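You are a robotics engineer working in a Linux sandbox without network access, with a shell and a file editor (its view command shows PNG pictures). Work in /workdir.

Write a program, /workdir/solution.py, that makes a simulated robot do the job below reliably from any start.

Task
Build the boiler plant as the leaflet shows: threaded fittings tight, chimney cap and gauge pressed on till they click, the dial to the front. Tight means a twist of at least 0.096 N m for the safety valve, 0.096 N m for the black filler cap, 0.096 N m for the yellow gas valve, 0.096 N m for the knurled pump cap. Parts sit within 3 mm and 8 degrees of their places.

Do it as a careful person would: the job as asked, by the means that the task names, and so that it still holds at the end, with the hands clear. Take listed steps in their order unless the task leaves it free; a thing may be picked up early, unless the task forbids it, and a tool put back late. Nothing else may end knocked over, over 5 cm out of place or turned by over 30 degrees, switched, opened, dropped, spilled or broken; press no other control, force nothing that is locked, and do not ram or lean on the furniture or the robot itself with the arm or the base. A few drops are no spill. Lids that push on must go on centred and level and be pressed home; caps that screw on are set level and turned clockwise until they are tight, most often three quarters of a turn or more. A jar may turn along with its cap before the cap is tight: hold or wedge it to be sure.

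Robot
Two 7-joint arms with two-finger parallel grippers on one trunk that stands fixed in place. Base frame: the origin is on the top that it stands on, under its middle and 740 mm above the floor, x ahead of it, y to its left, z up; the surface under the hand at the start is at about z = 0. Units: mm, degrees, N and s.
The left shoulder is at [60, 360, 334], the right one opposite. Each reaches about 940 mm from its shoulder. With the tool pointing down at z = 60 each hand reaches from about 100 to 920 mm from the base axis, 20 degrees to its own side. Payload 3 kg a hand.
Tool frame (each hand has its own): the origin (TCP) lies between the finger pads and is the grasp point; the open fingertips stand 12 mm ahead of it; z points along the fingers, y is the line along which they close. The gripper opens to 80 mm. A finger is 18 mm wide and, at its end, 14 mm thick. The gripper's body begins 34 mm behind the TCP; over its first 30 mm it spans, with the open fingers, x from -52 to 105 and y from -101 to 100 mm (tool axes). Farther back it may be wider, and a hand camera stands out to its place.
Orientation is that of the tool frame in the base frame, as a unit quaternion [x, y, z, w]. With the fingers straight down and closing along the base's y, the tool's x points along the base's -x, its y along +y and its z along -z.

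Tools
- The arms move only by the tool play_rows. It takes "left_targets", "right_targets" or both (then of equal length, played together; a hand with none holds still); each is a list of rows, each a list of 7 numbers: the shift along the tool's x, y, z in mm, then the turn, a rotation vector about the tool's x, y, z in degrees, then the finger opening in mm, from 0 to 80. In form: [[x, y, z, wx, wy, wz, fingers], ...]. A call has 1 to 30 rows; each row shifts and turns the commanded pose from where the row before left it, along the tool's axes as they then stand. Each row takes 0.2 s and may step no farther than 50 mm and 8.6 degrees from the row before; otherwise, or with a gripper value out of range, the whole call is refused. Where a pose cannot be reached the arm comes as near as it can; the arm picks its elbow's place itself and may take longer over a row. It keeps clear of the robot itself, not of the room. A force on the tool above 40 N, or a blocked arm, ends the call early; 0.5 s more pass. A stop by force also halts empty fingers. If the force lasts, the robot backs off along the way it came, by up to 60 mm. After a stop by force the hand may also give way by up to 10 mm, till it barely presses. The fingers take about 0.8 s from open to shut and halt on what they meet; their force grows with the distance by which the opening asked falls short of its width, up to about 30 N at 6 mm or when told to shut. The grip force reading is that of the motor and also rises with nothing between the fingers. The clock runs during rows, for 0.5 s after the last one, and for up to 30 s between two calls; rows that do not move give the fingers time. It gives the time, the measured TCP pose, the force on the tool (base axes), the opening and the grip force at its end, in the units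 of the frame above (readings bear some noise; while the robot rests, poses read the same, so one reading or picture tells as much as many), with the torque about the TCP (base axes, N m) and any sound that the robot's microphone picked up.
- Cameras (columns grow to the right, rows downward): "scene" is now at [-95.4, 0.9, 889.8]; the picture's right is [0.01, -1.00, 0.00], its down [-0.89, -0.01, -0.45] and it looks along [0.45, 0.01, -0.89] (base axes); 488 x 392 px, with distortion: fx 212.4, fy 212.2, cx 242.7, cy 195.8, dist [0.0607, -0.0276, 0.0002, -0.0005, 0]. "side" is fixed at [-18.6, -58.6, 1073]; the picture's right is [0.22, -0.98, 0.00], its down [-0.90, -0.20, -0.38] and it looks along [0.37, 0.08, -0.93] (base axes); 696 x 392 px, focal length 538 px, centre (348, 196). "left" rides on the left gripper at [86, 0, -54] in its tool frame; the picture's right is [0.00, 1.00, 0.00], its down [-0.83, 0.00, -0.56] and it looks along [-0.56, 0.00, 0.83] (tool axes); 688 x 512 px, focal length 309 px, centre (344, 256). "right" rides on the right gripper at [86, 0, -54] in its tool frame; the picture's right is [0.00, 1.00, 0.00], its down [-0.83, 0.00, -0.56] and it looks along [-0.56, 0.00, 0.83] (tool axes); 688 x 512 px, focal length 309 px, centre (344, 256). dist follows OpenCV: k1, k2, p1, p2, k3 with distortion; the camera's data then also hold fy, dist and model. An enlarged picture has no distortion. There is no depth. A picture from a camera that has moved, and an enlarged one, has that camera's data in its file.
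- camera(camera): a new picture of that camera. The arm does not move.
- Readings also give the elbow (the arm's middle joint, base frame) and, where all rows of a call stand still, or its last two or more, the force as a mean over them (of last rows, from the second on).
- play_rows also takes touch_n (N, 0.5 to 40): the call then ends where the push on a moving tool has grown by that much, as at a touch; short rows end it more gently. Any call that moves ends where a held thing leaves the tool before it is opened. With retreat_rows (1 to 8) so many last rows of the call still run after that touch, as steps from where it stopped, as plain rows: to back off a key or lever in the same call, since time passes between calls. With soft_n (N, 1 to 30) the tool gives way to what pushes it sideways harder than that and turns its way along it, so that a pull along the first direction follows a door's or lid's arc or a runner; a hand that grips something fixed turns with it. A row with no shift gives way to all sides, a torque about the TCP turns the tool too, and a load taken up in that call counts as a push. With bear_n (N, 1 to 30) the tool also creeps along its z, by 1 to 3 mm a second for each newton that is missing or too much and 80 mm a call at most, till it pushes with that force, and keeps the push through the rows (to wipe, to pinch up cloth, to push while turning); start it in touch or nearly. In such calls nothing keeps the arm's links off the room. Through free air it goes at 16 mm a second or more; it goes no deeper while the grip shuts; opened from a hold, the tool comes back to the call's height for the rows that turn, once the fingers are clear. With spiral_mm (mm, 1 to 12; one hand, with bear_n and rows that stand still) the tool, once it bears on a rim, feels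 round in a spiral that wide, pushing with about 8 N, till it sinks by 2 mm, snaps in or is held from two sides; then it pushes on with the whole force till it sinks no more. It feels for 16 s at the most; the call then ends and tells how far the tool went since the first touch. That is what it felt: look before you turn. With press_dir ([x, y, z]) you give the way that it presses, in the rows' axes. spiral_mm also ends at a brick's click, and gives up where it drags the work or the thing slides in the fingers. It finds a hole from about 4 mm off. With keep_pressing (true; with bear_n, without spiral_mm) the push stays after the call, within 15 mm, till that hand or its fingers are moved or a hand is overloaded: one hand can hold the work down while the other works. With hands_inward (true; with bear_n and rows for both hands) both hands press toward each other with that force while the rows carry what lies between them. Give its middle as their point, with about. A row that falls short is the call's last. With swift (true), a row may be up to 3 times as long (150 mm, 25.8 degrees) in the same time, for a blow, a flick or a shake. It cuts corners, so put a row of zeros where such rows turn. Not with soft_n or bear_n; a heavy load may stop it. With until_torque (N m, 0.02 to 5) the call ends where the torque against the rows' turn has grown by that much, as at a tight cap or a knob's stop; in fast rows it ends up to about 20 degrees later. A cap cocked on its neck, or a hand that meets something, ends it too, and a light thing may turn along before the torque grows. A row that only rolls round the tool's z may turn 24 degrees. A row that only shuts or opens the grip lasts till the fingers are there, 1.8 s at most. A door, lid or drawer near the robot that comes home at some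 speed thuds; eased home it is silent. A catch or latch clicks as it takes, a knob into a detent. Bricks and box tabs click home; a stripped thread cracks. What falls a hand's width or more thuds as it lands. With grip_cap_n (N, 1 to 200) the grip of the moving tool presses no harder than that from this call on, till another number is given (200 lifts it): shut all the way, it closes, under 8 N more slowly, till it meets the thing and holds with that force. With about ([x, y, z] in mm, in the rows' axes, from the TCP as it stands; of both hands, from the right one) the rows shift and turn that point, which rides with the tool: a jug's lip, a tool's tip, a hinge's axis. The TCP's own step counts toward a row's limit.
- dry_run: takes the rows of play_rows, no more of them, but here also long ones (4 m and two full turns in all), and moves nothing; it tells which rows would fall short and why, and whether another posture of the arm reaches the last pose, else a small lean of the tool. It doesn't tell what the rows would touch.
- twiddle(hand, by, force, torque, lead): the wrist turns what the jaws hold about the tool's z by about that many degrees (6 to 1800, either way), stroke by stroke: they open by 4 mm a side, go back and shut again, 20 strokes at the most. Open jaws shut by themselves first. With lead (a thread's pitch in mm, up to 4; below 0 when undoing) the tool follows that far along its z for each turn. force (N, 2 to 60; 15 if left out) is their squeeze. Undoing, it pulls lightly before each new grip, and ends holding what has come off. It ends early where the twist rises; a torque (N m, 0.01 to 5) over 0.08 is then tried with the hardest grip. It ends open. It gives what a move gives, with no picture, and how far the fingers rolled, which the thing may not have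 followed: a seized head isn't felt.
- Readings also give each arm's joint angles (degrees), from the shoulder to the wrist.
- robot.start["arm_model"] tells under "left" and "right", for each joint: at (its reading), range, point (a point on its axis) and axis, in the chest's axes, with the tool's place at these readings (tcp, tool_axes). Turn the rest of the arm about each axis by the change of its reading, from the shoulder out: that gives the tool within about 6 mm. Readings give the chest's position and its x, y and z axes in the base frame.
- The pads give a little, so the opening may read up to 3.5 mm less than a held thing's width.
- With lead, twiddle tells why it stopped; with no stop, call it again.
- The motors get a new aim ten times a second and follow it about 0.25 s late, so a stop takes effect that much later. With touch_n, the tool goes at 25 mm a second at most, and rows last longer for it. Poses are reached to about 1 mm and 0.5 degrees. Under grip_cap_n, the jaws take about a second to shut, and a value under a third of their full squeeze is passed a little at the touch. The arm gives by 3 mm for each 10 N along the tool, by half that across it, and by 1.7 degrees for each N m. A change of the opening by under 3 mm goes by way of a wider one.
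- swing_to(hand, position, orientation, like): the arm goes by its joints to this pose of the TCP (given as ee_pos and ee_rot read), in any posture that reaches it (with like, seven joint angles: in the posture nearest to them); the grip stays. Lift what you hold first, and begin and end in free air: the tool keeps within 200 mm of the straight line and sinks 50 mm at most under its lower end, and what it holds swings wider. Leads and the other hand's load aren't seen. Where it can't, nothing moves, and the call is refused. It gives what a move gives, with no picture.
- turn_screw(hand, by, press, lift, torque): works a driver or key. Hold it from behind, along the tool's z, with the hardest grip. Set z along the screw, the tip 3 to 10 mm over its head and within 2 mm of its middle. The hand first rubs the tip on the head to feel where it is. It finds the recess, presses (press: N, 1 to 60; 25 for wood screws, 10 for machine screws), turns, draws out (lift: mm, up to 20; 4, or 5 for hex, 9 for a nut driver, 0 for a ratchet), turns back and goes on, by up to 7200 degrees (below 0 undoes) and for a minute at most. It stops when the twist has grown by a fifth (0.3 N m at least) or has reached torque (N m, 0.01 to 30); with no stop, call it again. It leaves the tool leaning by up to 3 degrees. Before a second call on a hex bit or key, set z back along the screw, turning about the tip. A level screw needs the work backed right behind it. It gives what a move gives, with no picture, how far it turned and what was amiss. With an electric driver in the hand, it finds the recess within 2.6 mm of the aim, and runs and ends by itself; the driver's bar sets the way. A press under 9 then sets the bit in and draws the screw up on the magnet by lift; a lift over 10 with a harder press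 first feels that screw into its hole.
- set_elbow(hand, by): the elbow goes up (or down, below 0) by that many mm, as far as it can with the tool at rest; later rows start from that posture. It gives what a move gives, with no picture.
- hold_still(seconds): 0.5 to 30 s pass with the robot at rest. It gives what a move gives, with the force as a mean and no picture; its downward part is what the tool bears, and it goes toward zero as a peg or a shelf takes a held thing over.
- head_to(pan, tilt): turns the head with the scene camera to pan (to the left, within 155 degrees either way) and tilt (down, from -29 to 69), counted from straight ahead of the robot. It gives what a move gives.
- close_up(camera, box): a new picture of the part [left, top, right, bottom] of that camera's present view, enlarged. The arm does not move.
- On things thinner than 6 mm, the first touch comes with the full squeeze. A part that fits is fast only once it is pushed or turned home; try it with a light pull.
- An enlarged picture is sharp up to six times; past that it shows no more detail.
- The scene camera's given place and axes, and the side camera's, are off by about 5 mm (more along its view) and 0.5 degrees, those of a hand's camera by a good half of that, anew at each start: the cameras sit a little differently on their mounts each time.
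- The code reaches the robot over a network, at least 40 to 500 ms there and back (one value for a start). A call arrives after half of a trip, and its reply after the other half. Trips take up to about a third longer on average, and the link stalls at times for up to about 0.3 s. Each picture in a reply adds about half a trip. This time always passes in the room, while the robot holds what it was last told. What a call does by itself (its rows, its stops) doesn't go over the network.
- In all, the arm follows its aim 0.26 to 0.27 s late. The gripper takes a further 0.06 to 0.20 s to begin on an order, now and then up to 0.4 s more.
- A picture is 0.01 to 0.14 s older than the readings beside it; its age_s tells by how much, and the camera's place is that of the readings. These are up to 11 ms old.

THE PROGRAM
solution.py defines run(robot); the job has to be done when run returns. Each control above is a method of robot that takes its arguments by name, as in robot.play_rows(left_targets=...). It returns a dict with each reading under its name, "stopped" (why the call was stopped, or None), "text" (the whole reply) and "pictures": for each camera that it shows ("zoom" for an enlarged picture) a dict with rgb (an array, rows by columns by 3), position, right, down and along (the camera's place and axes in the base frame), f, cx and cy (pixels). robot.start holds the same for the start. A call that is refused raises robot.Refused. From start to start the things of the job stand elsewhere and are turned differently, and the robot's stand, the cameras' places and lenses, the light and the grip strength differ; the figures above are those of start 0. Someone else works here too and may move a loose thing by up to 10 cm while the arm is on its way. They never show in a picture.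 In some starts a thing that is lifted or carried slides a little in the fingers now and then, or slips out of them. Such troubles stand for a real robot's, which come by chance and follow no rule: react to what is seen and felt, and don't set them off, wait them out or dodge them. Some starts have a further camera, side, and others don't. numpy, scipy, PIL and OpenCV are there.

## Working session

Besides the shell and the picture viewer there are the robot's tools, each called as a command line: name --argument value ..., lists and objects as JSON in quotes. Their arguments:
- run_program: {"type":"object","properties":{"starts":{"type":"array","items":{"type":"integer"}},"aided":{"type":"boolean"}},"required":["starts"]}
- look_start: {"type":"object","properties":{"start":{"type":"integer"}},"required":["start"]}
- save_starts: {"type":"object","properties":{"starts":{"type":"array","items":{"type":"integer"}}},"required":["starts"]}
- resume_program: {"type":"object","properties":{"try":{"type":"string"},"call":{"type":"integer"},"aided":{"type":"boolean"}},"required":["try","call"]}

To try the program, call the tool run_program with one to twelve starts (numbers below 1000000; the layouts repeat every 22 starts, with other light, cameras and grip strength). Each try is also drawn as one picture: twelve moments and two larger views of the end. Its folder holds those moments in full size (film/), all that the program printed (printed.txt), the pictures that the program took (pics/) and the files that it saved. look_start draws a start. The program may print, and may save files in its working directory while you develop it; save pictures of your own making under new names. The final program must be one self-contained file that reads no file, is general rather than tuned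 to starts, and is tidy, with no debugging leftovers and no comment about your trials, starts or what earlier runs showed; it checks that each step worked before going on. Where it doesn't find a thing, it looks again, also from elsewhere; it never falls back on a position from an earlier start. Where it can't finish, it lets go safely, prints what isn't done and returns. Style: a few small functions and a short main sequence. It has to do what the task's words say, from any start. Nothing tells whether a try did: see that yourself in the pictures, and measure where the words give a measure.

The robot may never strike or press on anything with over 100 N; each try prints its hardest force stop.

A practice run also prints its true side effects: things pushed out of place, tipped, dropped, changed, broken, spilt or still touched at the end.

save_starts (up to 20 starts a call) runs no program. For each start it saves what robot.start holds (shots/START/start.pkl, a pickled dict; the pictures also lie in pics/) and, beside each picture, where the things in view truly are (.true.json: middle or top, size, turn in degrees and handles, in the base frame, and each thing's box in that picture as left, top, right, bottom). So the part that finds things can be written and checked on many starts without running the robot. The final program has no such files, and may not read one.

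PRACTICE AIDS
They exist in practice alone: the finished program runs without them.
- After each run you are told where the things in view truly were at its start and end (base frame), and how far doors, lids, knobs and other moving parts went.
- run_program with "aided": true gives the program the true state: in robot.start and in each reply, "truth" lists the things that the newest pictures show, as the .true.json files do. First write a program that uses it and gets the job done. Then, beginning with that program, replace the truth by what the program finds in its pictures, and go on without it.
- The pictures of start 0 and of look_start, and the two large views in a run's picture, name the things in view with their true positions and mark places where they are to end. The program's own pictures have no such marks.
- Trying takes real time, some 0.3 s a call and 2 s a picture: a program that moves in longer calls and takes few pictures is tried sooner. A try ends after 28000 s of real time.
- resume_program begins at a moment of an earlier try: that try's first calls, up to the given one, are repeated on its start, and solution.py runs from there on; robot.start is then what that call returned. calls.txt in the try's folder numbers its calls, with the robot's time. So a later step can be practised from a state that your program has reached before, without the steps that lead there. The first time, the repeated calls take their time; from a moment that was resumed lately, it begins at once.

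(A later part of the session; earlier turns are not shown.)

View /workdir/tmp/a.png

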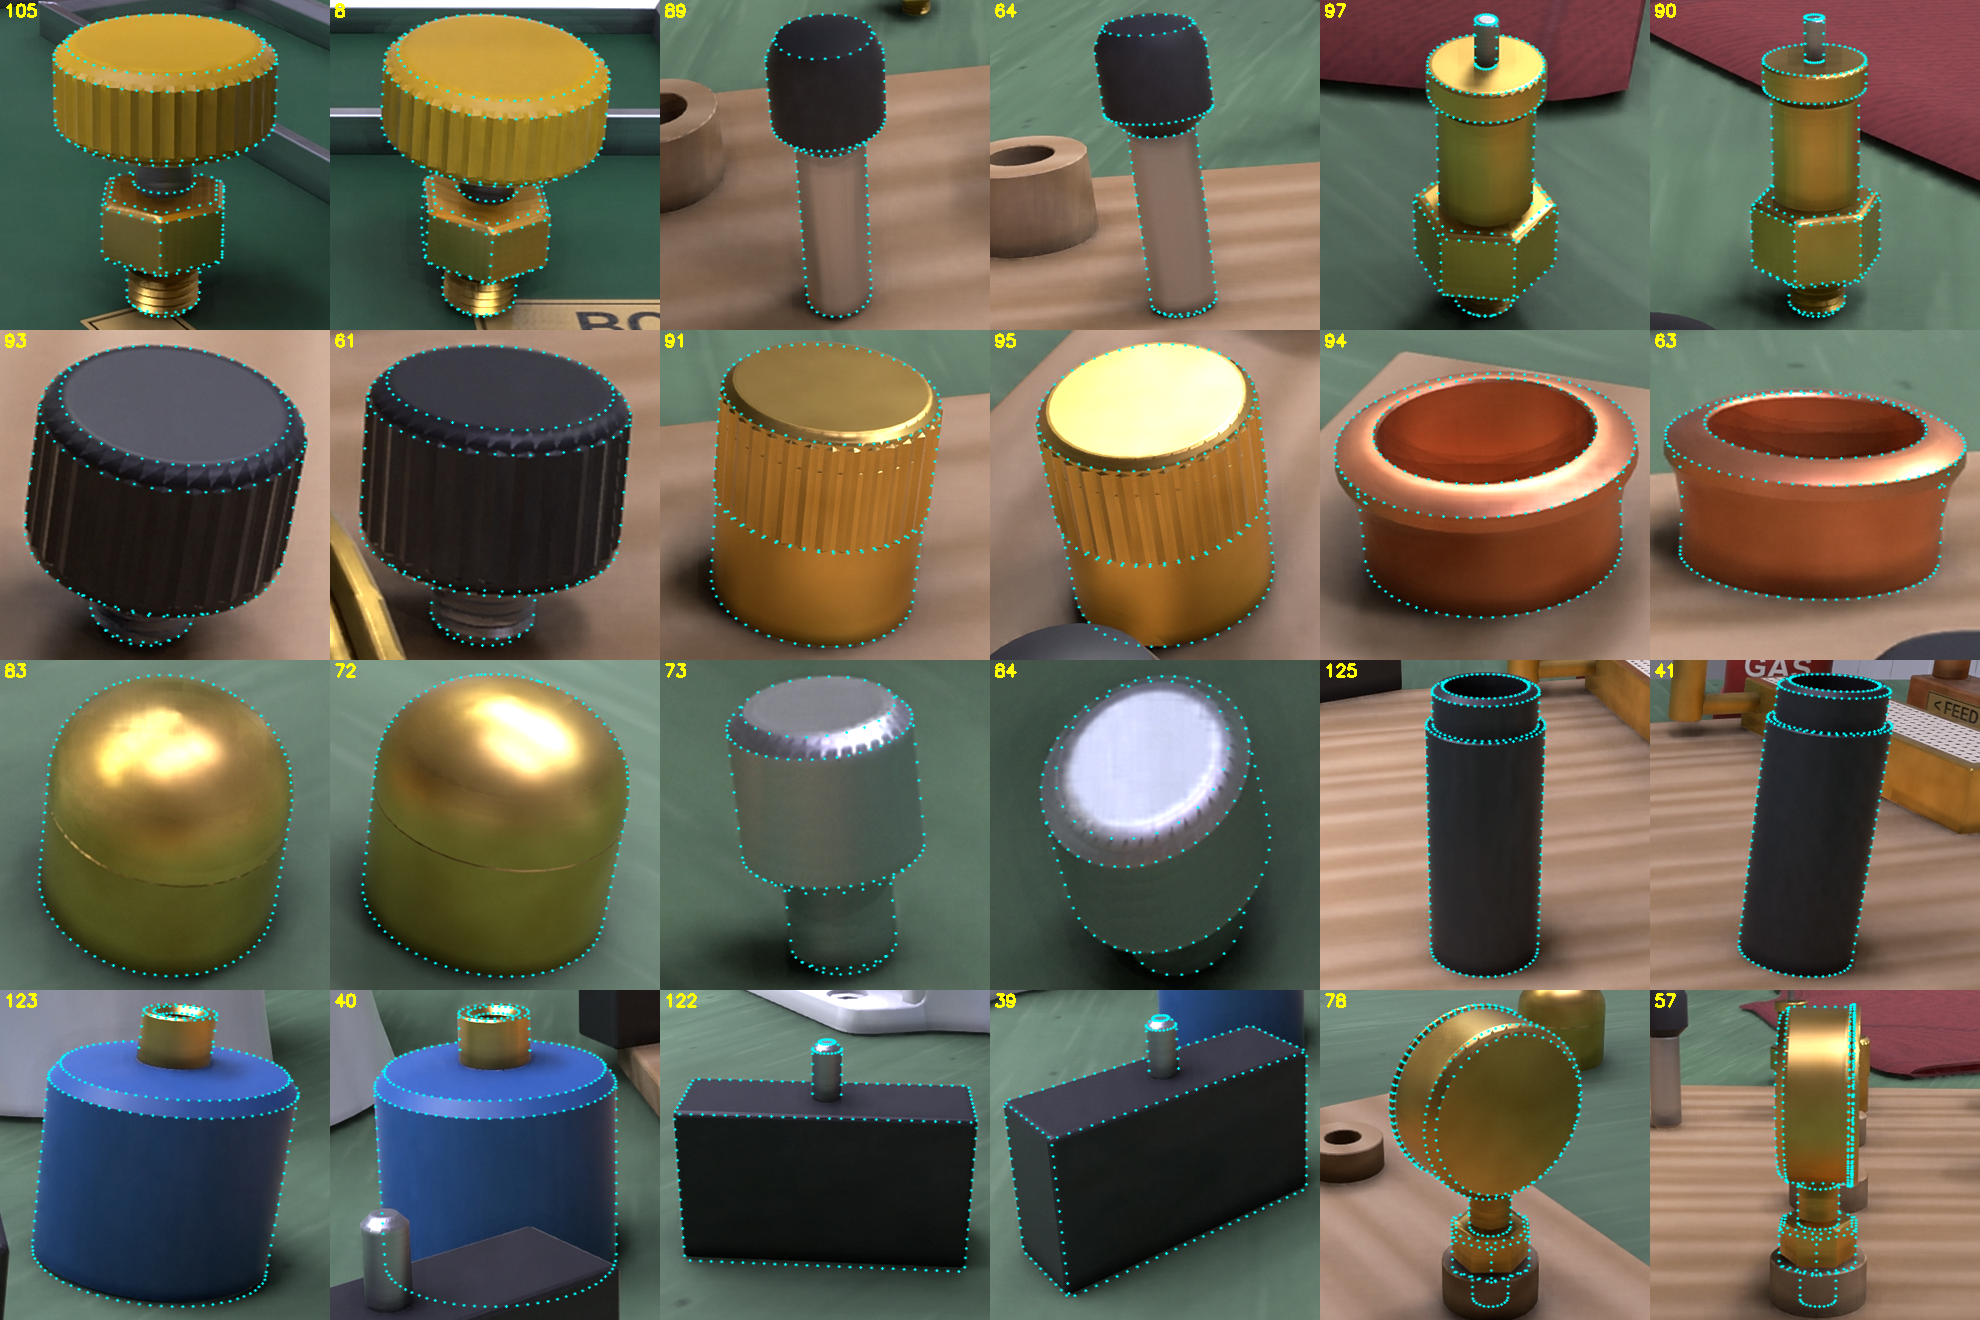

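```bash
cd /workdir; ls; ls src dev runs; wc -l src/* dev/*
```

```text
dev
pics
runs
shots
solution.py
src
start0
tmp
dev:
ba.py
base.py
calib0.py
d1.py
dims.py
kit0.py
mont.py

runs:
002_start1
003_start0
004_start0
005_start0
006_start18
007_start0
007_start22
007_start44
008_start0
009_start0
009_start22
010_start0
011_start0

src:
00_head.py
10_shapes.py
30_edges.py
   66 src/00_head.py
   90 src/10_shapes.py
   34 src/30_edges.py
   54 dev/ba.py
   47 dev/base.py
   47 dev/calib0.py
   28 dev/d1.py
   47 dev/dims.py
   32 dev/kit0.py
    9 dev/mont.py
  454 total
```

```bash
cd /workdir; cat src/00_head.py src/10_shapes.py src/30_edges.py
```

```text
"""Builds the boiler plant of the leaflet with two arms and their hand cameras."""
import itertools
from functools import cached_property

import cv2
import numpy as np
from scipy.optimize import least_squares
from scipy.spatial import cKDTree
from scipy.spatial.transform import Rotation

cv2.setNumThreads(1)


# ---------------------------------------------------------------- poses (4 x 4 matrices, mm, degrees)

UP = np.array([0.0, 0.0, 1.0])


def unit(v):
    return v / (np.linalg.norm(v, axis=-1, keepdims=True) + 1e-12)


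def frame(at=(0, 0, 0), rot=np.eye(3)):
    """The pose, or stack of poses, with this origin and rotation."""
    at, rot = np.asarray(at, float), np.asarray(rot, float)
    T = np.zeros(np.broadcast_shapes(at.shape[:-1], rot.shape[:-2]) + (4, 4))
    T[..., :3, :3], T[..., :3, 3], T[..., 3, 3] = rot, at, 1
    return T


def shift(x=0.0, y=0.0, z=0.0):
    return frame((x, y, z))


def spin(vector):
    """The pose, or stack of poses, turned by a rotation vector."""
    return frame(rot=Rotation.from_rotvec(vector, degrees=True).as_matrix())


def turn(axis, angle):
    return spin(np.multiply.outer(np.asarray(angle, float), np.eye(3)["xyz".index(axis)]))


def inv(T):
    back = np.swapaxes(T[..., :3, :3], -1, -2)
    return frame(-(back @ T[..., :3, 3:])[..., 0], back)


def carry(T, points):
    """Points given in the frame (or stack of frames) T, in the frame that T is given in."""
    return np.asarray(points, float) @ np.swapaxes(T[..., :3, :3], -1, -2) + T[..., None, :3, 3]


def rotvec(T):
    return Rotation.from_matrix(T[..., :3, :3]).as_rotvec(degrees=True)


def angle(u, v):
    return np.degrees(np.arccos(np.clip((unit(u) * unit(v)).sum(-1), -1, 1)))


def nudge(T, step, about):
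    """T shifted by step[:3] and turned by the rotation vector step[3:] about a point."""
    step = np.asarray(step, float)
    return frame(about + step[..., :3]) @ spin(step[..., 3:]) @ frame(-np.asarray(about)) @ T


# ---------------------------------------------------------------- shapes

MATERIALS = "green wood brass copper lagging black steel red blue yellow white".split()
GREEN, WOOD, BRASS, COPPER, LAGGING, BLACK, STEEL, RED, BLUE, YELLOW, WHITE = range(len(MATERIALS))


def lathe(material, profile, pose=np.eye(4), sides=24):
    """A turned body; the profile lists radius, height, radius, height ... from the bottom up, outside first."""
    r, z = np.reshape(profile, (-1, 2, 1)).astype(float).transpose(1, 0, 2)
    a = np.arange(sides) * 2 * np.pi / sides
    r = r * (1 / np.cos(np.pi / sides) if sides <= 6 else 1 + 3.3 / sides ** 2)
    return material, carry(pose, np.stack([r * np.cos(a), r * np.sin(a), z + 0 * a], -1))


def rod(material, radius, low, high, pose=np.eye(4), sides=24):
    return lathe(material, [0, low, radius, low, radius, high, 0, high], pose, sides)


def fence(material, half_x, half_y, profile, pose=np.eye(4)):
    """A profile of outward offsets and heights, swept round a rectangle."""
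    out, z = np.reshape(profile, (-1, 2, 1)).astype(float).transpose(1, 0, 2)
    sx, sy = np.array([[1, -1, -1, 1], [1, 1, -1, -1]])
    return material, carry(pose, np.stack([sx * (half_x + out), sy * (half_y + out), z + 0 * sx], -1))


def block(material, half_x, half_y, low, high, pose=np.eye(4)):
    inward = -min(half_x, half_y)
    return fence(material, half_x, half_y, [inward, low, 0, low, 0, high, inward, high], pose)


def sweep(material, radius, poses):
    """A round tube through poses whose z runs along it."""
    return material, np.concatenate([lathe(material, [radius, 0], T, 12)[1] for T in poses])


def hidden(points, eye, quads):
    """Which points lie behind one of the quads, seen from eye."""
    q, p = (quads - eye).astype("f4"), (points - eye).astype("f4")
    normal = unit(np.cross(q[:, 2] - q[:, 0], q[:, 3] - q[:, 1]))
    level = (normal * q[:, 0]).sum(1)
    q, normal, level = q[level < 0], normal[level < 0], level[level < 0]
    covered = (p - 0.8 * unit(p)) @ normal.T < level - 0.05
    for k in range(4):
        covered &= p @ np.cross(q[:, k], q[:, k - 1] - q[:, k]).T >= 0
    return covered.any(1)


class Shape:
    """A rigid body made of quad grids: its faces, points along its edges and points on its skin."""

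    def __init__(self, *pieces):
        self.pieces = pieces
        quads, materials, edges = [], [], []
        for material, v in pieces:
            w = np.roll(v, -1, 1)
            q = np.stack([v[:-1], w[:-1], w[1:], v[1:]], 2)
            n = unit(np.cross(q[:, :, 2] - q[:, :, 0], q[:, :, 3] - q[:, :, 1]))
            quads.append(q.reshape(-1, 4, 3))
            materials.append(np.full(len(quads[-1]), material))
            for edge in ([v[1:-1], w[1:-1], n[:-1], n[1:]], [v[:-1], v[1:], np.roll(n, 1, 1), n]):
                edges.append(np.column_stack([np.stack(edge, 2).reshape(-1, 12),
                                              np.full(edge[0].size // 3, material)]))
        self.quads, self.materials, self.edges = map(np.concatenate, (quads, materials, edges))
        self.low, self.high = self.quads.min((0, 1)), self.quads.max((0, 1))
        self.middle = (self.low + self.high) / 2
        self.radius = np.linalg.norm(self.quads - self.middle, axis=2).max()

    @cached_property
    def edge_cuts(self):
        """Which edge each edge point lies on, and how far along it."""
        a, b, n1, n2 = self.edges[:, :12].reshape(-1, 4, 3).transpose(1, 0, 2)
        length = np.linalg.norm(b - a, axis=1)
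        count = np.ceil(length / (1 + self.radius / 30)).astype(int) * (length > 0.1) * (angle(n1, n2) > 1)
        index = np.repeat(np.arange(len(a)), count)
        return index, (np.arange(len(index)) - (np.cumsum(count) - count)[index] + 0.5) / count[index]

    def outline(self, eye):
        """Points on the creases and contours that face eye, the directions across them, and which are contours."""
        index, along = self.edge_cuts
        a, b, n1, n2 = self.edges[index, :12].reshape(-1, 4, 3).transpose(1, 0, 2)
        points = a + (b - a) * along[:, None]
        ray = unit(points - eye)
        front1, front2 = (n1 * ray).sum(1) < 0, (n2 * ray).sum(1) < 0
        crease, contour = angle(n1, n2) > 33, front1 != front2
        across = np.where(crease[:, None], np.cross(b - a, ray), np.cross(np.cross(ray, n1 + n2), ray))
        across = unit(across) * np.where((across * (n1 + n2)).sum(1) < 0, -1, 1)[:, None]
        keep = np.flatnonzero(contour | crease & front1)
        return keep, points[keep], across[keep], contour[keep]


def edge_peaks(view, points, across, reach):
    """For each outline point, the offsets (mm) and strengths of the picture's four best edges along it."""
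    pixel = np.linalg.norm(points.mean(0) - view.eye) / view.f
    step = max(0.8 * pixel, reach / 30)
    t = np.arange(-np.ceil(reach / step) - 2, np.ceil(reach / step) + 3) * step
    sideways = np.cross(across, unit(points - view.eye)) * max(1.5 * pixel, 0.3)
    grid = points[:, None, None] + sideways[:, None, None] * np.array([-1, 0, 1])[:, None, None] + (
        across[:, None, None] * t[:, None])
    uv = view.project(grid.reshape(len(points), -1, 3)).astype("f4")
    tone = cv2.remap(view.tone, uv, None, cv2.INTER_LINEAR, borderMode=cv2.BORDER_REPLICATE)
    tone = tone.reshape(len(points), 3, len(t), 3)
    line = tone.mean(1)
    slope = np.linalg.norm(line[:, 2:] - line[:, :-2], axis=2)
    skew = np.linalg.norm(tone[:, 2, 1:-1] - tone[:, 0, 1:-1], axis=2) * step / np.linalg.norm(sideways[0])
    left, mid, right = slope[:, :-2], slope[:, 1:-1], slope[:, 2:]
    clear = np.maximum(mid - 1.2 * skew[:, 1:-1] - 0.02, 0)
    strength = clear / (clear + 0.12) * (mid > left) * (mid >= right)
    offset = t[2:-2] + step * np.clip(0.5 * (right - left) / (2 * mid - left - right + 1e-6), -0.5, 0.5)
    best = np.argsort(-strength, axis=1)[:, :4]
    return np.take_along_axis(offset, best, 1), np.take_along_axis(strength, best, 1)


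def settle_edges(jacobian, offsets, strengths, weights, stiffness, slack, widths):
    """The parameter step that moves the outline points onto edges, trusting ever nearer ones."""
    step = np.zeros(jacobian.shape[1])
    for width in widths:
        miss = offsets - (jacobian @ step)[:, None]
        like = strengths * np.exp(-0.5 * (miss / width) ** 2)
        share = like / (like.sum(1, keepdims=True) + 0.25) * (weights / width ** 2)[:, None]
        normal = jacobian.T @ (jacobian * share.sum(1)[:, None]) + stiffness
        step = np.linalg.solve(normal, jacobian.T @ (share * offsets).sum(1) + stiffness @ slack)
    return step, like.max(1)
```

```bash
cd /workdir; cat dev/base.py dev/kit0.py dev/dims.py dev/d1.py dev/mont.py
```

```text
import numpy as np, cv2, time, pickle, os
from scipy.spatial.transform import Rotation as Rot
DOWN = np.diag([-1.,1,-1])
def rot(axis,deg): return Rot.from_euler(axis,deg,degrees=True).as_matrix()
def pose(r,h):
    return np.array(r[h+'_ee_pos']), Rot.from_quat(r[h+'_ee_rot']).as_matrix()
def rows_to(p0,R0,p1,R1,g,step=45):
    rv = Rot.from_matrix(R0.T@R1).as_rotvec()
    n = max(1,int(np.ceil(max(np.linalg.norm(p1-p0)/step, np.degrees(np.linalg.norm(rv))/8))))
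    out=[]; R=R0
    for i in range(n):
        out.append(list(R.T@(p1-p0)/n)+list(np.degrees(rv)/n)+[g]); R=R@Rot.from_rotvec(rv/n).as_matrix()
    return [[float(x) for x in o] for o in out]
class Bot:
    def __init__(s,robot): s.robot=robot; s.r=robot.start; s.g={'left':80,'right':80}; s.shots=[]
    def go(s,h,p,R,g=None,step=45,**k):
        if g is not None: s.g[h]=g
        rows=rows_to(*pose(s.r,h),np.array(p,float),R,s.g[h],step)
        for i in range(0,len(rows),30):
            s.r=s.robot.play_rows(**{h+'_targets':rows[i:i+30]},**k)
        return s.r
    def swing(s,h,p,R,**k):
        s.r=s.robot.swing_to(hand=h,position=[float(x) for x in p],orientation=[float(x) for x in Rot.from_matrix(R).as_quat()],**k)
        return s.r
    def shot(s,c,box=None,tag=''):
        r=s.robot.camera(camera=c) if box is None else s.robot.close_up(camera=c,box=[int(b) for b in box])
        p=r['pictures'][c if box is None else 'zoom']
        s.shots.append(dict(p,cam=c,tag=tag,state={k:v for k,v in s.r.items() if k not in('pictures','text')},truth=r.get('truth')))
        return p
    def save(s): pickle.dump(s.shots,open('shots.pkl','wb'))
CAMP=np.array([86,0,-54.])
def view_pose(target,az,el,dist):
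    """tool pose whose camera looks at target, heading az, looking down by el"""
    R=rot('z',az)@rot('y',el-56)@DOWN
    d=np.array([np.cos(np.radians(el))*np.cos(np.radians(az)),np.cos(np.radians(el))*np.sin(np.radians(az)),-np.sin(np.radians(el))])
    return np.array(target)-d*dist-R@CAMP,R
def proj(p,P):
    d=np.array(P,float)-p['position']; z=d@p['along']
    return np.stack([p['cx']+p['f']*(d@p['right'])/z,p['cy']+p['f']*(d@p['down'])/z],-1),z
def zoom_at(b,h,p,P,rad,tag):
    (u,v),z=proj(p,P)
    if z<50: return
    s=max(43,rad*p['f']/z*1.1)
    if not(s*.5<u<688-s*.5 and s*.5<v<480-s*.5): return
    w=s*688/512
    u=np.clip(u,w,688-w) if w<344 else 344; v=np.clip(v,s,512-s) if s<256 else 256
    b.shot(h,[max(0,u-w),max(0,v-s),min(688,u+w),min(512,v+s)],tag)
import numpy as np,pickle,cv2,sys
sys.path.insert(0,'/workdir/dev')
from mont import *
np.set_printoptions(suppress=True,linewidth=170,precision=2)
exec(open('/workdir/src/00_head.py').read()); exec(open('/workdir/src/10_shapes.py').read())
from calib0 import Rof,apply
X0=np.array([[-.03,2.78,-5.6,.07,-.05,.07],[-.82,1.26,-1.59,.02,.31,-.22]])
def load(path,x=X0):
    S=pickle.load(open(path,'rb'))
    for s in S:
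        if s['cam'] in('left','right'): apply(s,x)
    return S
def pix(s,P):
    d=(P-s['P'])@s['R']; return d[...,:2]/d[...,2:]*s['f']+[s['cx']-.5,s['cy']-.5]
def rect(s,T,xr,yr,px=400,grid=5,gain=1.4):
    """picture rectified on plane z=0 of T"""
    sc=max(xr[1]-xr[0],yr[1]-yr[0])/px
    u,v=np.meshgrid(np.arange(xr[0],xr[1],sc),np.arange(yr[1],yr[0],-sc))
    q=pix(s,carry(T,np.stack([u,v,0*u],-1))).astype('f4')
    im=cv2.convertScaleAbs(cv2.remap(s['rgb'],q[...,0],q[...,1],cv2.INTER_CUBIC),alpha=gain)
    o=im.copy()
    for x in range(int(np.ceil(xr[0]/grid))*grid,int(xr[1])+1,grid):
        c=round((x-xr[0])/sc); cv2.line(o,(c,0),(c,2000),(0,255,255),1)
    for y in range(int(np.ceil(yr[0]/grid))*grid,int(yr[1])+1,grid):
        c=round((yr[1]-y)/sc); cv2.line(o,(0,c),(2000,c),(0,255,255),1)
    im=cv2.addWeighted(im,.72,o,.28,0)
    for x in range(int(np.ceil(xr[0]/grid/2))*grid*2,int(xr[1])+1,grid*2): cv2.putText(im,str(x),(round((x-xr[0])/sc)-8,im.shape[0]-3),0,.38,(255,255,0),1)
    for y in range(int(np.ceil(yr[0]/grid/2))*grid*2,int(yr[1])+1,grid*2): cv2.putText(im,str(y),(0,round((yr[1]-y)/sc)+4),0,.38,(255,255,0),1)
    return im
def facing(s,p):
    d=unit((np.array(p)-s['P'])*[1,1,0]); return frame(p,np.c_[np.cross(d,UP),UP,-d])
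S=load('/workdir/runs/008_start0/shots.pkl')+load('/workdir/runs/011_start0/shots.pkl')
exec(open('/workdir/dev/kit0.py').read()); exec(open('/workdir/src/30_edges.py').read())
class DV:
    def __init__(v,s):
        v.s=s; v.eye=s['P'].copy(); v.R=s['R']; v.f=s['f']; v.c=np.array([s['cx']-.5,s['cy']-.5])
        v.tone=cv2.GaussianBlur(np.log(s['rgb'].astype('f4')+25),(0,0),.7)
    def project(v,P): d=(P-v.eye)@v.R; return d[...,:2]/d[...,2:]*v.f+v.c
    def free(v,P):
        d=(P-v.eye)@v.R; u=d[:,:2]/d[:,2:]*309+[344,256]; q=v.project(P)
        return (q>4).all(1)&(q<[684,508]).all(1)&~((u[:,1]>325)&(abs(u[:,0]-344)>105))&(u[:,1]<470)
def fitdims(name,fn,T,ids,free=(1,1,.01,.01,.01,1),reach=(3,2,1.2,.8),show=3,sd=1.,px=330,xy=None):
    vals={}
    def V0(n,x=None):
        if x is not None: vals[n]=float(x)
        return vals[n]
    fn(V0); names=list(vals); x0=np.array([vals[n] for n in names]); x=x0.copy()
    mk=lambda x: Shape(*fn(lambda n,_=None: x[names.index(n)]))
    views=[DV(S[i]) for i in ids]; K=len(names); eyes=[v.eye.copy() for v in views]
    keys=sorted({tuple(e.round(0)) for e in eyes}); grp=[keys.index(tuple(e.round(0))) for e in eyes]; G=len(keys); off=np.zeros((G,3)); acc=np.zeros(6)
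    for it,rc in enumerate(reach):
        sh=mk(x); idx,al=sh.edge_cuts
        def pts(s): e=s.edges[idx]; return e[:,:3]+(e[:,3:6]-e[:,:3])*al[:,None]
        D=np.stack([(pts(mk(x+np.eye(K)[k]*.01))-pts(sh))/.01 for k in range(K)],2) if K else np.zeros((len(idx),3,0))
        J=[];O=[];W=[];WT=[];keep=[]; c=carry(T,[sh.middle])[0]
        for v,g in zip(views,grp):
            e=carry(inv(T),[v.eye])[0]; k,p,a,ct=sh.outline(e); P=carry(T,p)
            ok=~hidden(p,e,sh.quads)&v.free(P); k,P,a,ct=k[ok],P[ok],a[ok],ct[ok]; keep.append(P); A=a@T[:3,:3].T
            if not len(k): continue
            o,w=edge_peaks(v,P,A,rc); jo=np.zeros((len(k),3*G)); jo[:,3*g:3*g+3]=-A
            J.append(np.c_[A,np.radians(np.cross(P-c,A)),np.einsum('ni,nik->nk',a,D[k]),jo]); O.append(o); W.append(w); WT.append(np.where(ct,1,.6)*.1)
        J,O,W,WT=map(np.concatenate,(J,O,W,WT))
        st=np.diag(1/np.r_[np.array(free)*5,np.full(K,sd if it or len(reach)==1 else .1),np.full(3*G,.2)]**2)
        step,like=settle_edges(J,O,W,WT,st,np.r_[-acc,x0-x,-off.ravel()],np.geomspace(rc/2,rc/6,12))
        T=nudge(T,step[:6],c); acc+=step[:6]; x+=step[6:6+K]; off+=step[6+K:].reshape(-1,3)
        for v,g,e in zip(views,grp,eyes): v.eye=e+off[g]
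    print(name,'support %.2f'%like.mean(),T[:3,3],'yaw %.1f tilt %.1f'%(np.degrees(np.arctan2(T[1,0],T[0,0])),angle(T[:3,2],UP)),'off %.2f'%abs(off).max(),' '.join('%s=%.2f'%(n,v) for n,v in zip(names,x)))
    sh=mk(x); out=[]
    for v,i in list(zip(views,ids))[:show]:
        e=carry(inv(T),[v.eye])[0]; k,p,a,ct=sh.outline(e); q=v.project(carry(T,p[~hidden(p,e,sh.quads)]))
        lo=np.clip(q.min(0),0,[688,512]); hi=np.clip(q.max(0),0,[688,512]); m=(lo+hi)/2; z=px/((hi-lo).max()*1.08+4)
        M=np.array([[-z,0,px/2+z*m[0]],[0,-z,px/2+z*m[1]]]); im=cv2.convertScaleAbs(cv2.warpAffine(v.s['rgb'],M,(px,px),flags=cv2.INTER_CUBIC),alpha=1.35)
        for u in q@M[:,:2].T+M[:,2]: cv2.circle(im,tuple(int(round(t*8)) for t in u),6,(0,255,255),-1,16,3)
        out.append(label(im,i))
    return out,T
def tags(*n): return [i for i,s in enumerate(S) if s['tag'] in n]
def at(x,y,z,yaw=0): return shift(x,y,z)@turn('z',yaw)
def nut(m,r,lo,hi,pose=np.eye(4),c=.8): return lathe(m,[0,lo,r-c,lo,r,lo+c,r,hi-c,r-c,hi,0,hi],pose,6)
def socket(m,r,lo,hi,hole,depth,pose=np.eye(4),c=1.): return lathe(m,[0,lo,r,lo,r,hi,hole+c,hi,hole,hi-c,hole,hi-depth,0,hi-depth],pose)
exec(open('/workdir/dev/dims.py').read())
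L=[]
def F(*a,**k): o,T=fitdims(*a,show=2,**k); L.extend(o); return T
def best(name,fn,p,ids,yaws=(0,),**k):
    import io,contextlib; r=[]
    for dx in (-3,0,3):
      for dy in (-3,0,3):
       for y in yaws:
        b=io.StringIO()
        with contextlib.redirect_stdout(b): o,T=fitdims(name,lambda V:fn(lambda n,x=None,d={}: d.setdefault((name,n),x)),at(p[0]+dx,p[1]+dy,p[2],y),ids,reach=(4,2),show=0,free=(1,1,.01,.01,.01,3))
        r.append((float(b.getvalue().split()[2]),T))
    return F(name,fn,max(r,key=lambda t:t[0])[1],ids,reach=(2,1.5,1,.7),free=(1,1,.01,.01,.01,3),**k)
best('gasv',lambda V:[lathe(BRASS,[0,0,3,0,V('rs',4),1,V('rs'),6,0,6]),nut(BRASS,V('rn',6),V('n0',6),V('n1',15)),rod(STEEL,V('rr',3),15,22),
  lathe(YELLOW,[0,V('h0',21),10.5,V('h0'),V('R',12),V('h0')+1,V('R'),V('h1',29),V('r2',10.5),V('h2',30),0,V('h2')])],(371,-24,8),[105,8,4],(0,30))
F('ram',lambda V:[lathe(STEEL,[0,0,V('r0',4),0,V('r',5),1,V('r'),33,0,33]),lathe(BLACK,[0,V('k0',32),5,V('k0'),V('R',8),V('k1',35),V('R'),V('k2',44),V('r2',5),V('k3',47),0,V('k3')])],at(387,-352,10),[89,64,59,68,55])
F('safety',lambda V:[lathe(BRASS,[0,0,3,0,V('rs',4),1,V('rs'),6,0,6]),nut(BRASS,V('rn',8),V('n0',6),V('n1',16)),lathe(BRASS,[V('r',6),16,V('r'),V('c0',34),V('R',7),V('c0'),V('R'),V('c1',37),0,V('c1')]),rod(STEEL,V('rp',1.5),37,V('top',43))],at(379,-473,0,-77+30),[97,90,65,69])
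best('filler',lambda V:[lathe(STEEL,[0,0,3,0,V('rs',4),1,V('rs'),6,0,6]),lathe(BLACK,[0,V('h0',6),8.5,V('h0'),V('R',9.5),V('h0')+1,V('R'),V('h1',18.5),V('r2',8),V('h2',20),0,V('h2')])],(270,-332,10),[93,61,58,52,76,81])
best('pcap',lambda V:[lathe(BRASS,[0,0,V('r',11),0,V('r'),V('k',12),V('R',11.3),V('k'),V('R'),V('h1',23),V('r2',10),V('h2',24),0,V('h2')])],(339,-389,10),[91,95,62,53])
best('ccap',lambda V:[lathe(COPPER,[V('ri',10.5),0,V('r',13),0,V('r'),V('k',9),V('R',15),V('h0',13),V('R'),V('h1',14),V('r2',13),V('h2',16),V('ri'),V('h2'),V('ri'),0])],(274,-412,10),[94,63,54])
F('dome',lambda V:[lathe(BRASS,[0,0,V('R',15),0]+[x for a in np.radians(np.arange(0,91,15)) for x in (V('R')*np.cos(a),V('k',16)+(V('h',30)-V('k'))*np.sin(a))])],at(154,-150,0),[83,72,87])
F('wing',lambda V:[lathe(STEEL,[0,0,2.5,0,V('r',3.5),1,V('r'),V('k',7),5,V('k'),V('R',6),V('k')+1,V('R'),V('h1',18),V('r2',5),V('h',19),0,V('h')])],at(177,-283,0),[73,84,86])
F('chimney',lambda V:[lathe(BLACK,[V('ri',9),0,V('R',12),0,V('R'),V('k',52),V('r',10.5),V('k'),V('r'),V('h1',59),V('r2',9.5),V('h',60),V('ri2',8.5),V('h'),V('ri'),0])],at(270,191,10),[125,41,45,34,37])
F('water',lambda V:[lathe(BLUE,[0,0,V('R',22),0,V('R'),V('k',35),V('r',19),V('h',38),6,V('h2',40)]),socket(BRASS,V('rs',6.5),38,V('top',48),V('hole',3.7),8)],at(167,248,0),[123,40,33,44])
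F('saddle',lambda V:[block(BLACK,V('a',10),V('b',30),0,V('h',34)),lathe(STEEL,[V('r',3),34,V('r'),V('h1',44),V('r2',1.5),V('top',46),0,V('top')])],at(161,154,0,131),[122,39,32,36,43])
X=turn('x',90)
best('gauge',lambda V:[rod(BRASS,3.5,0,8),nut(BRASS,V('rn',6.5),V('n0',8),V('n1',16)),rod(BRASS,V('rk',4),16,24),
   lathe(BRASS,[0,V('b',-7),V('r0',15),V('b'),V('R',16.5),V('b')+1.5,V('R'),V('f0',5),V('R2',17.2),V('f0'),V('R2'),V('f',7),15,V('f'),15,6,0,6],shift(z=V('zc',40))@X)],(305,-221,10),[78,57,66,51,75,80],(-78,102))
mont(L,6,'/workdir/tmp/a.png')
import numpy as np,cv2
def mont(l,cols,path,size=None):
    l=[cv2.resize(i,size,interpolation=cv2.INTER_AREA) if size else i for i in l]
    H=max(i.shape[0] for i in l);W=max(i.shape[1] for i in l)
    l=[np.pad(i,((0,H-i.shape[0]),(0,W-i.shape[1]),(0,0))) for i in l]
    while len(l)%cols: l.append(np.zeros_like(l[0]))
    cv2.imwrite(path,np.vstack([np.hstack(l[i:i+cols]) for i in range(0,len(l),cols)])[:,:,::-1])
def label(im,t):
    im=np.ascontiguousarray(im); cv2.putText(im,str(t),(4,16),0,.55,(255,255,0),2); return im
```

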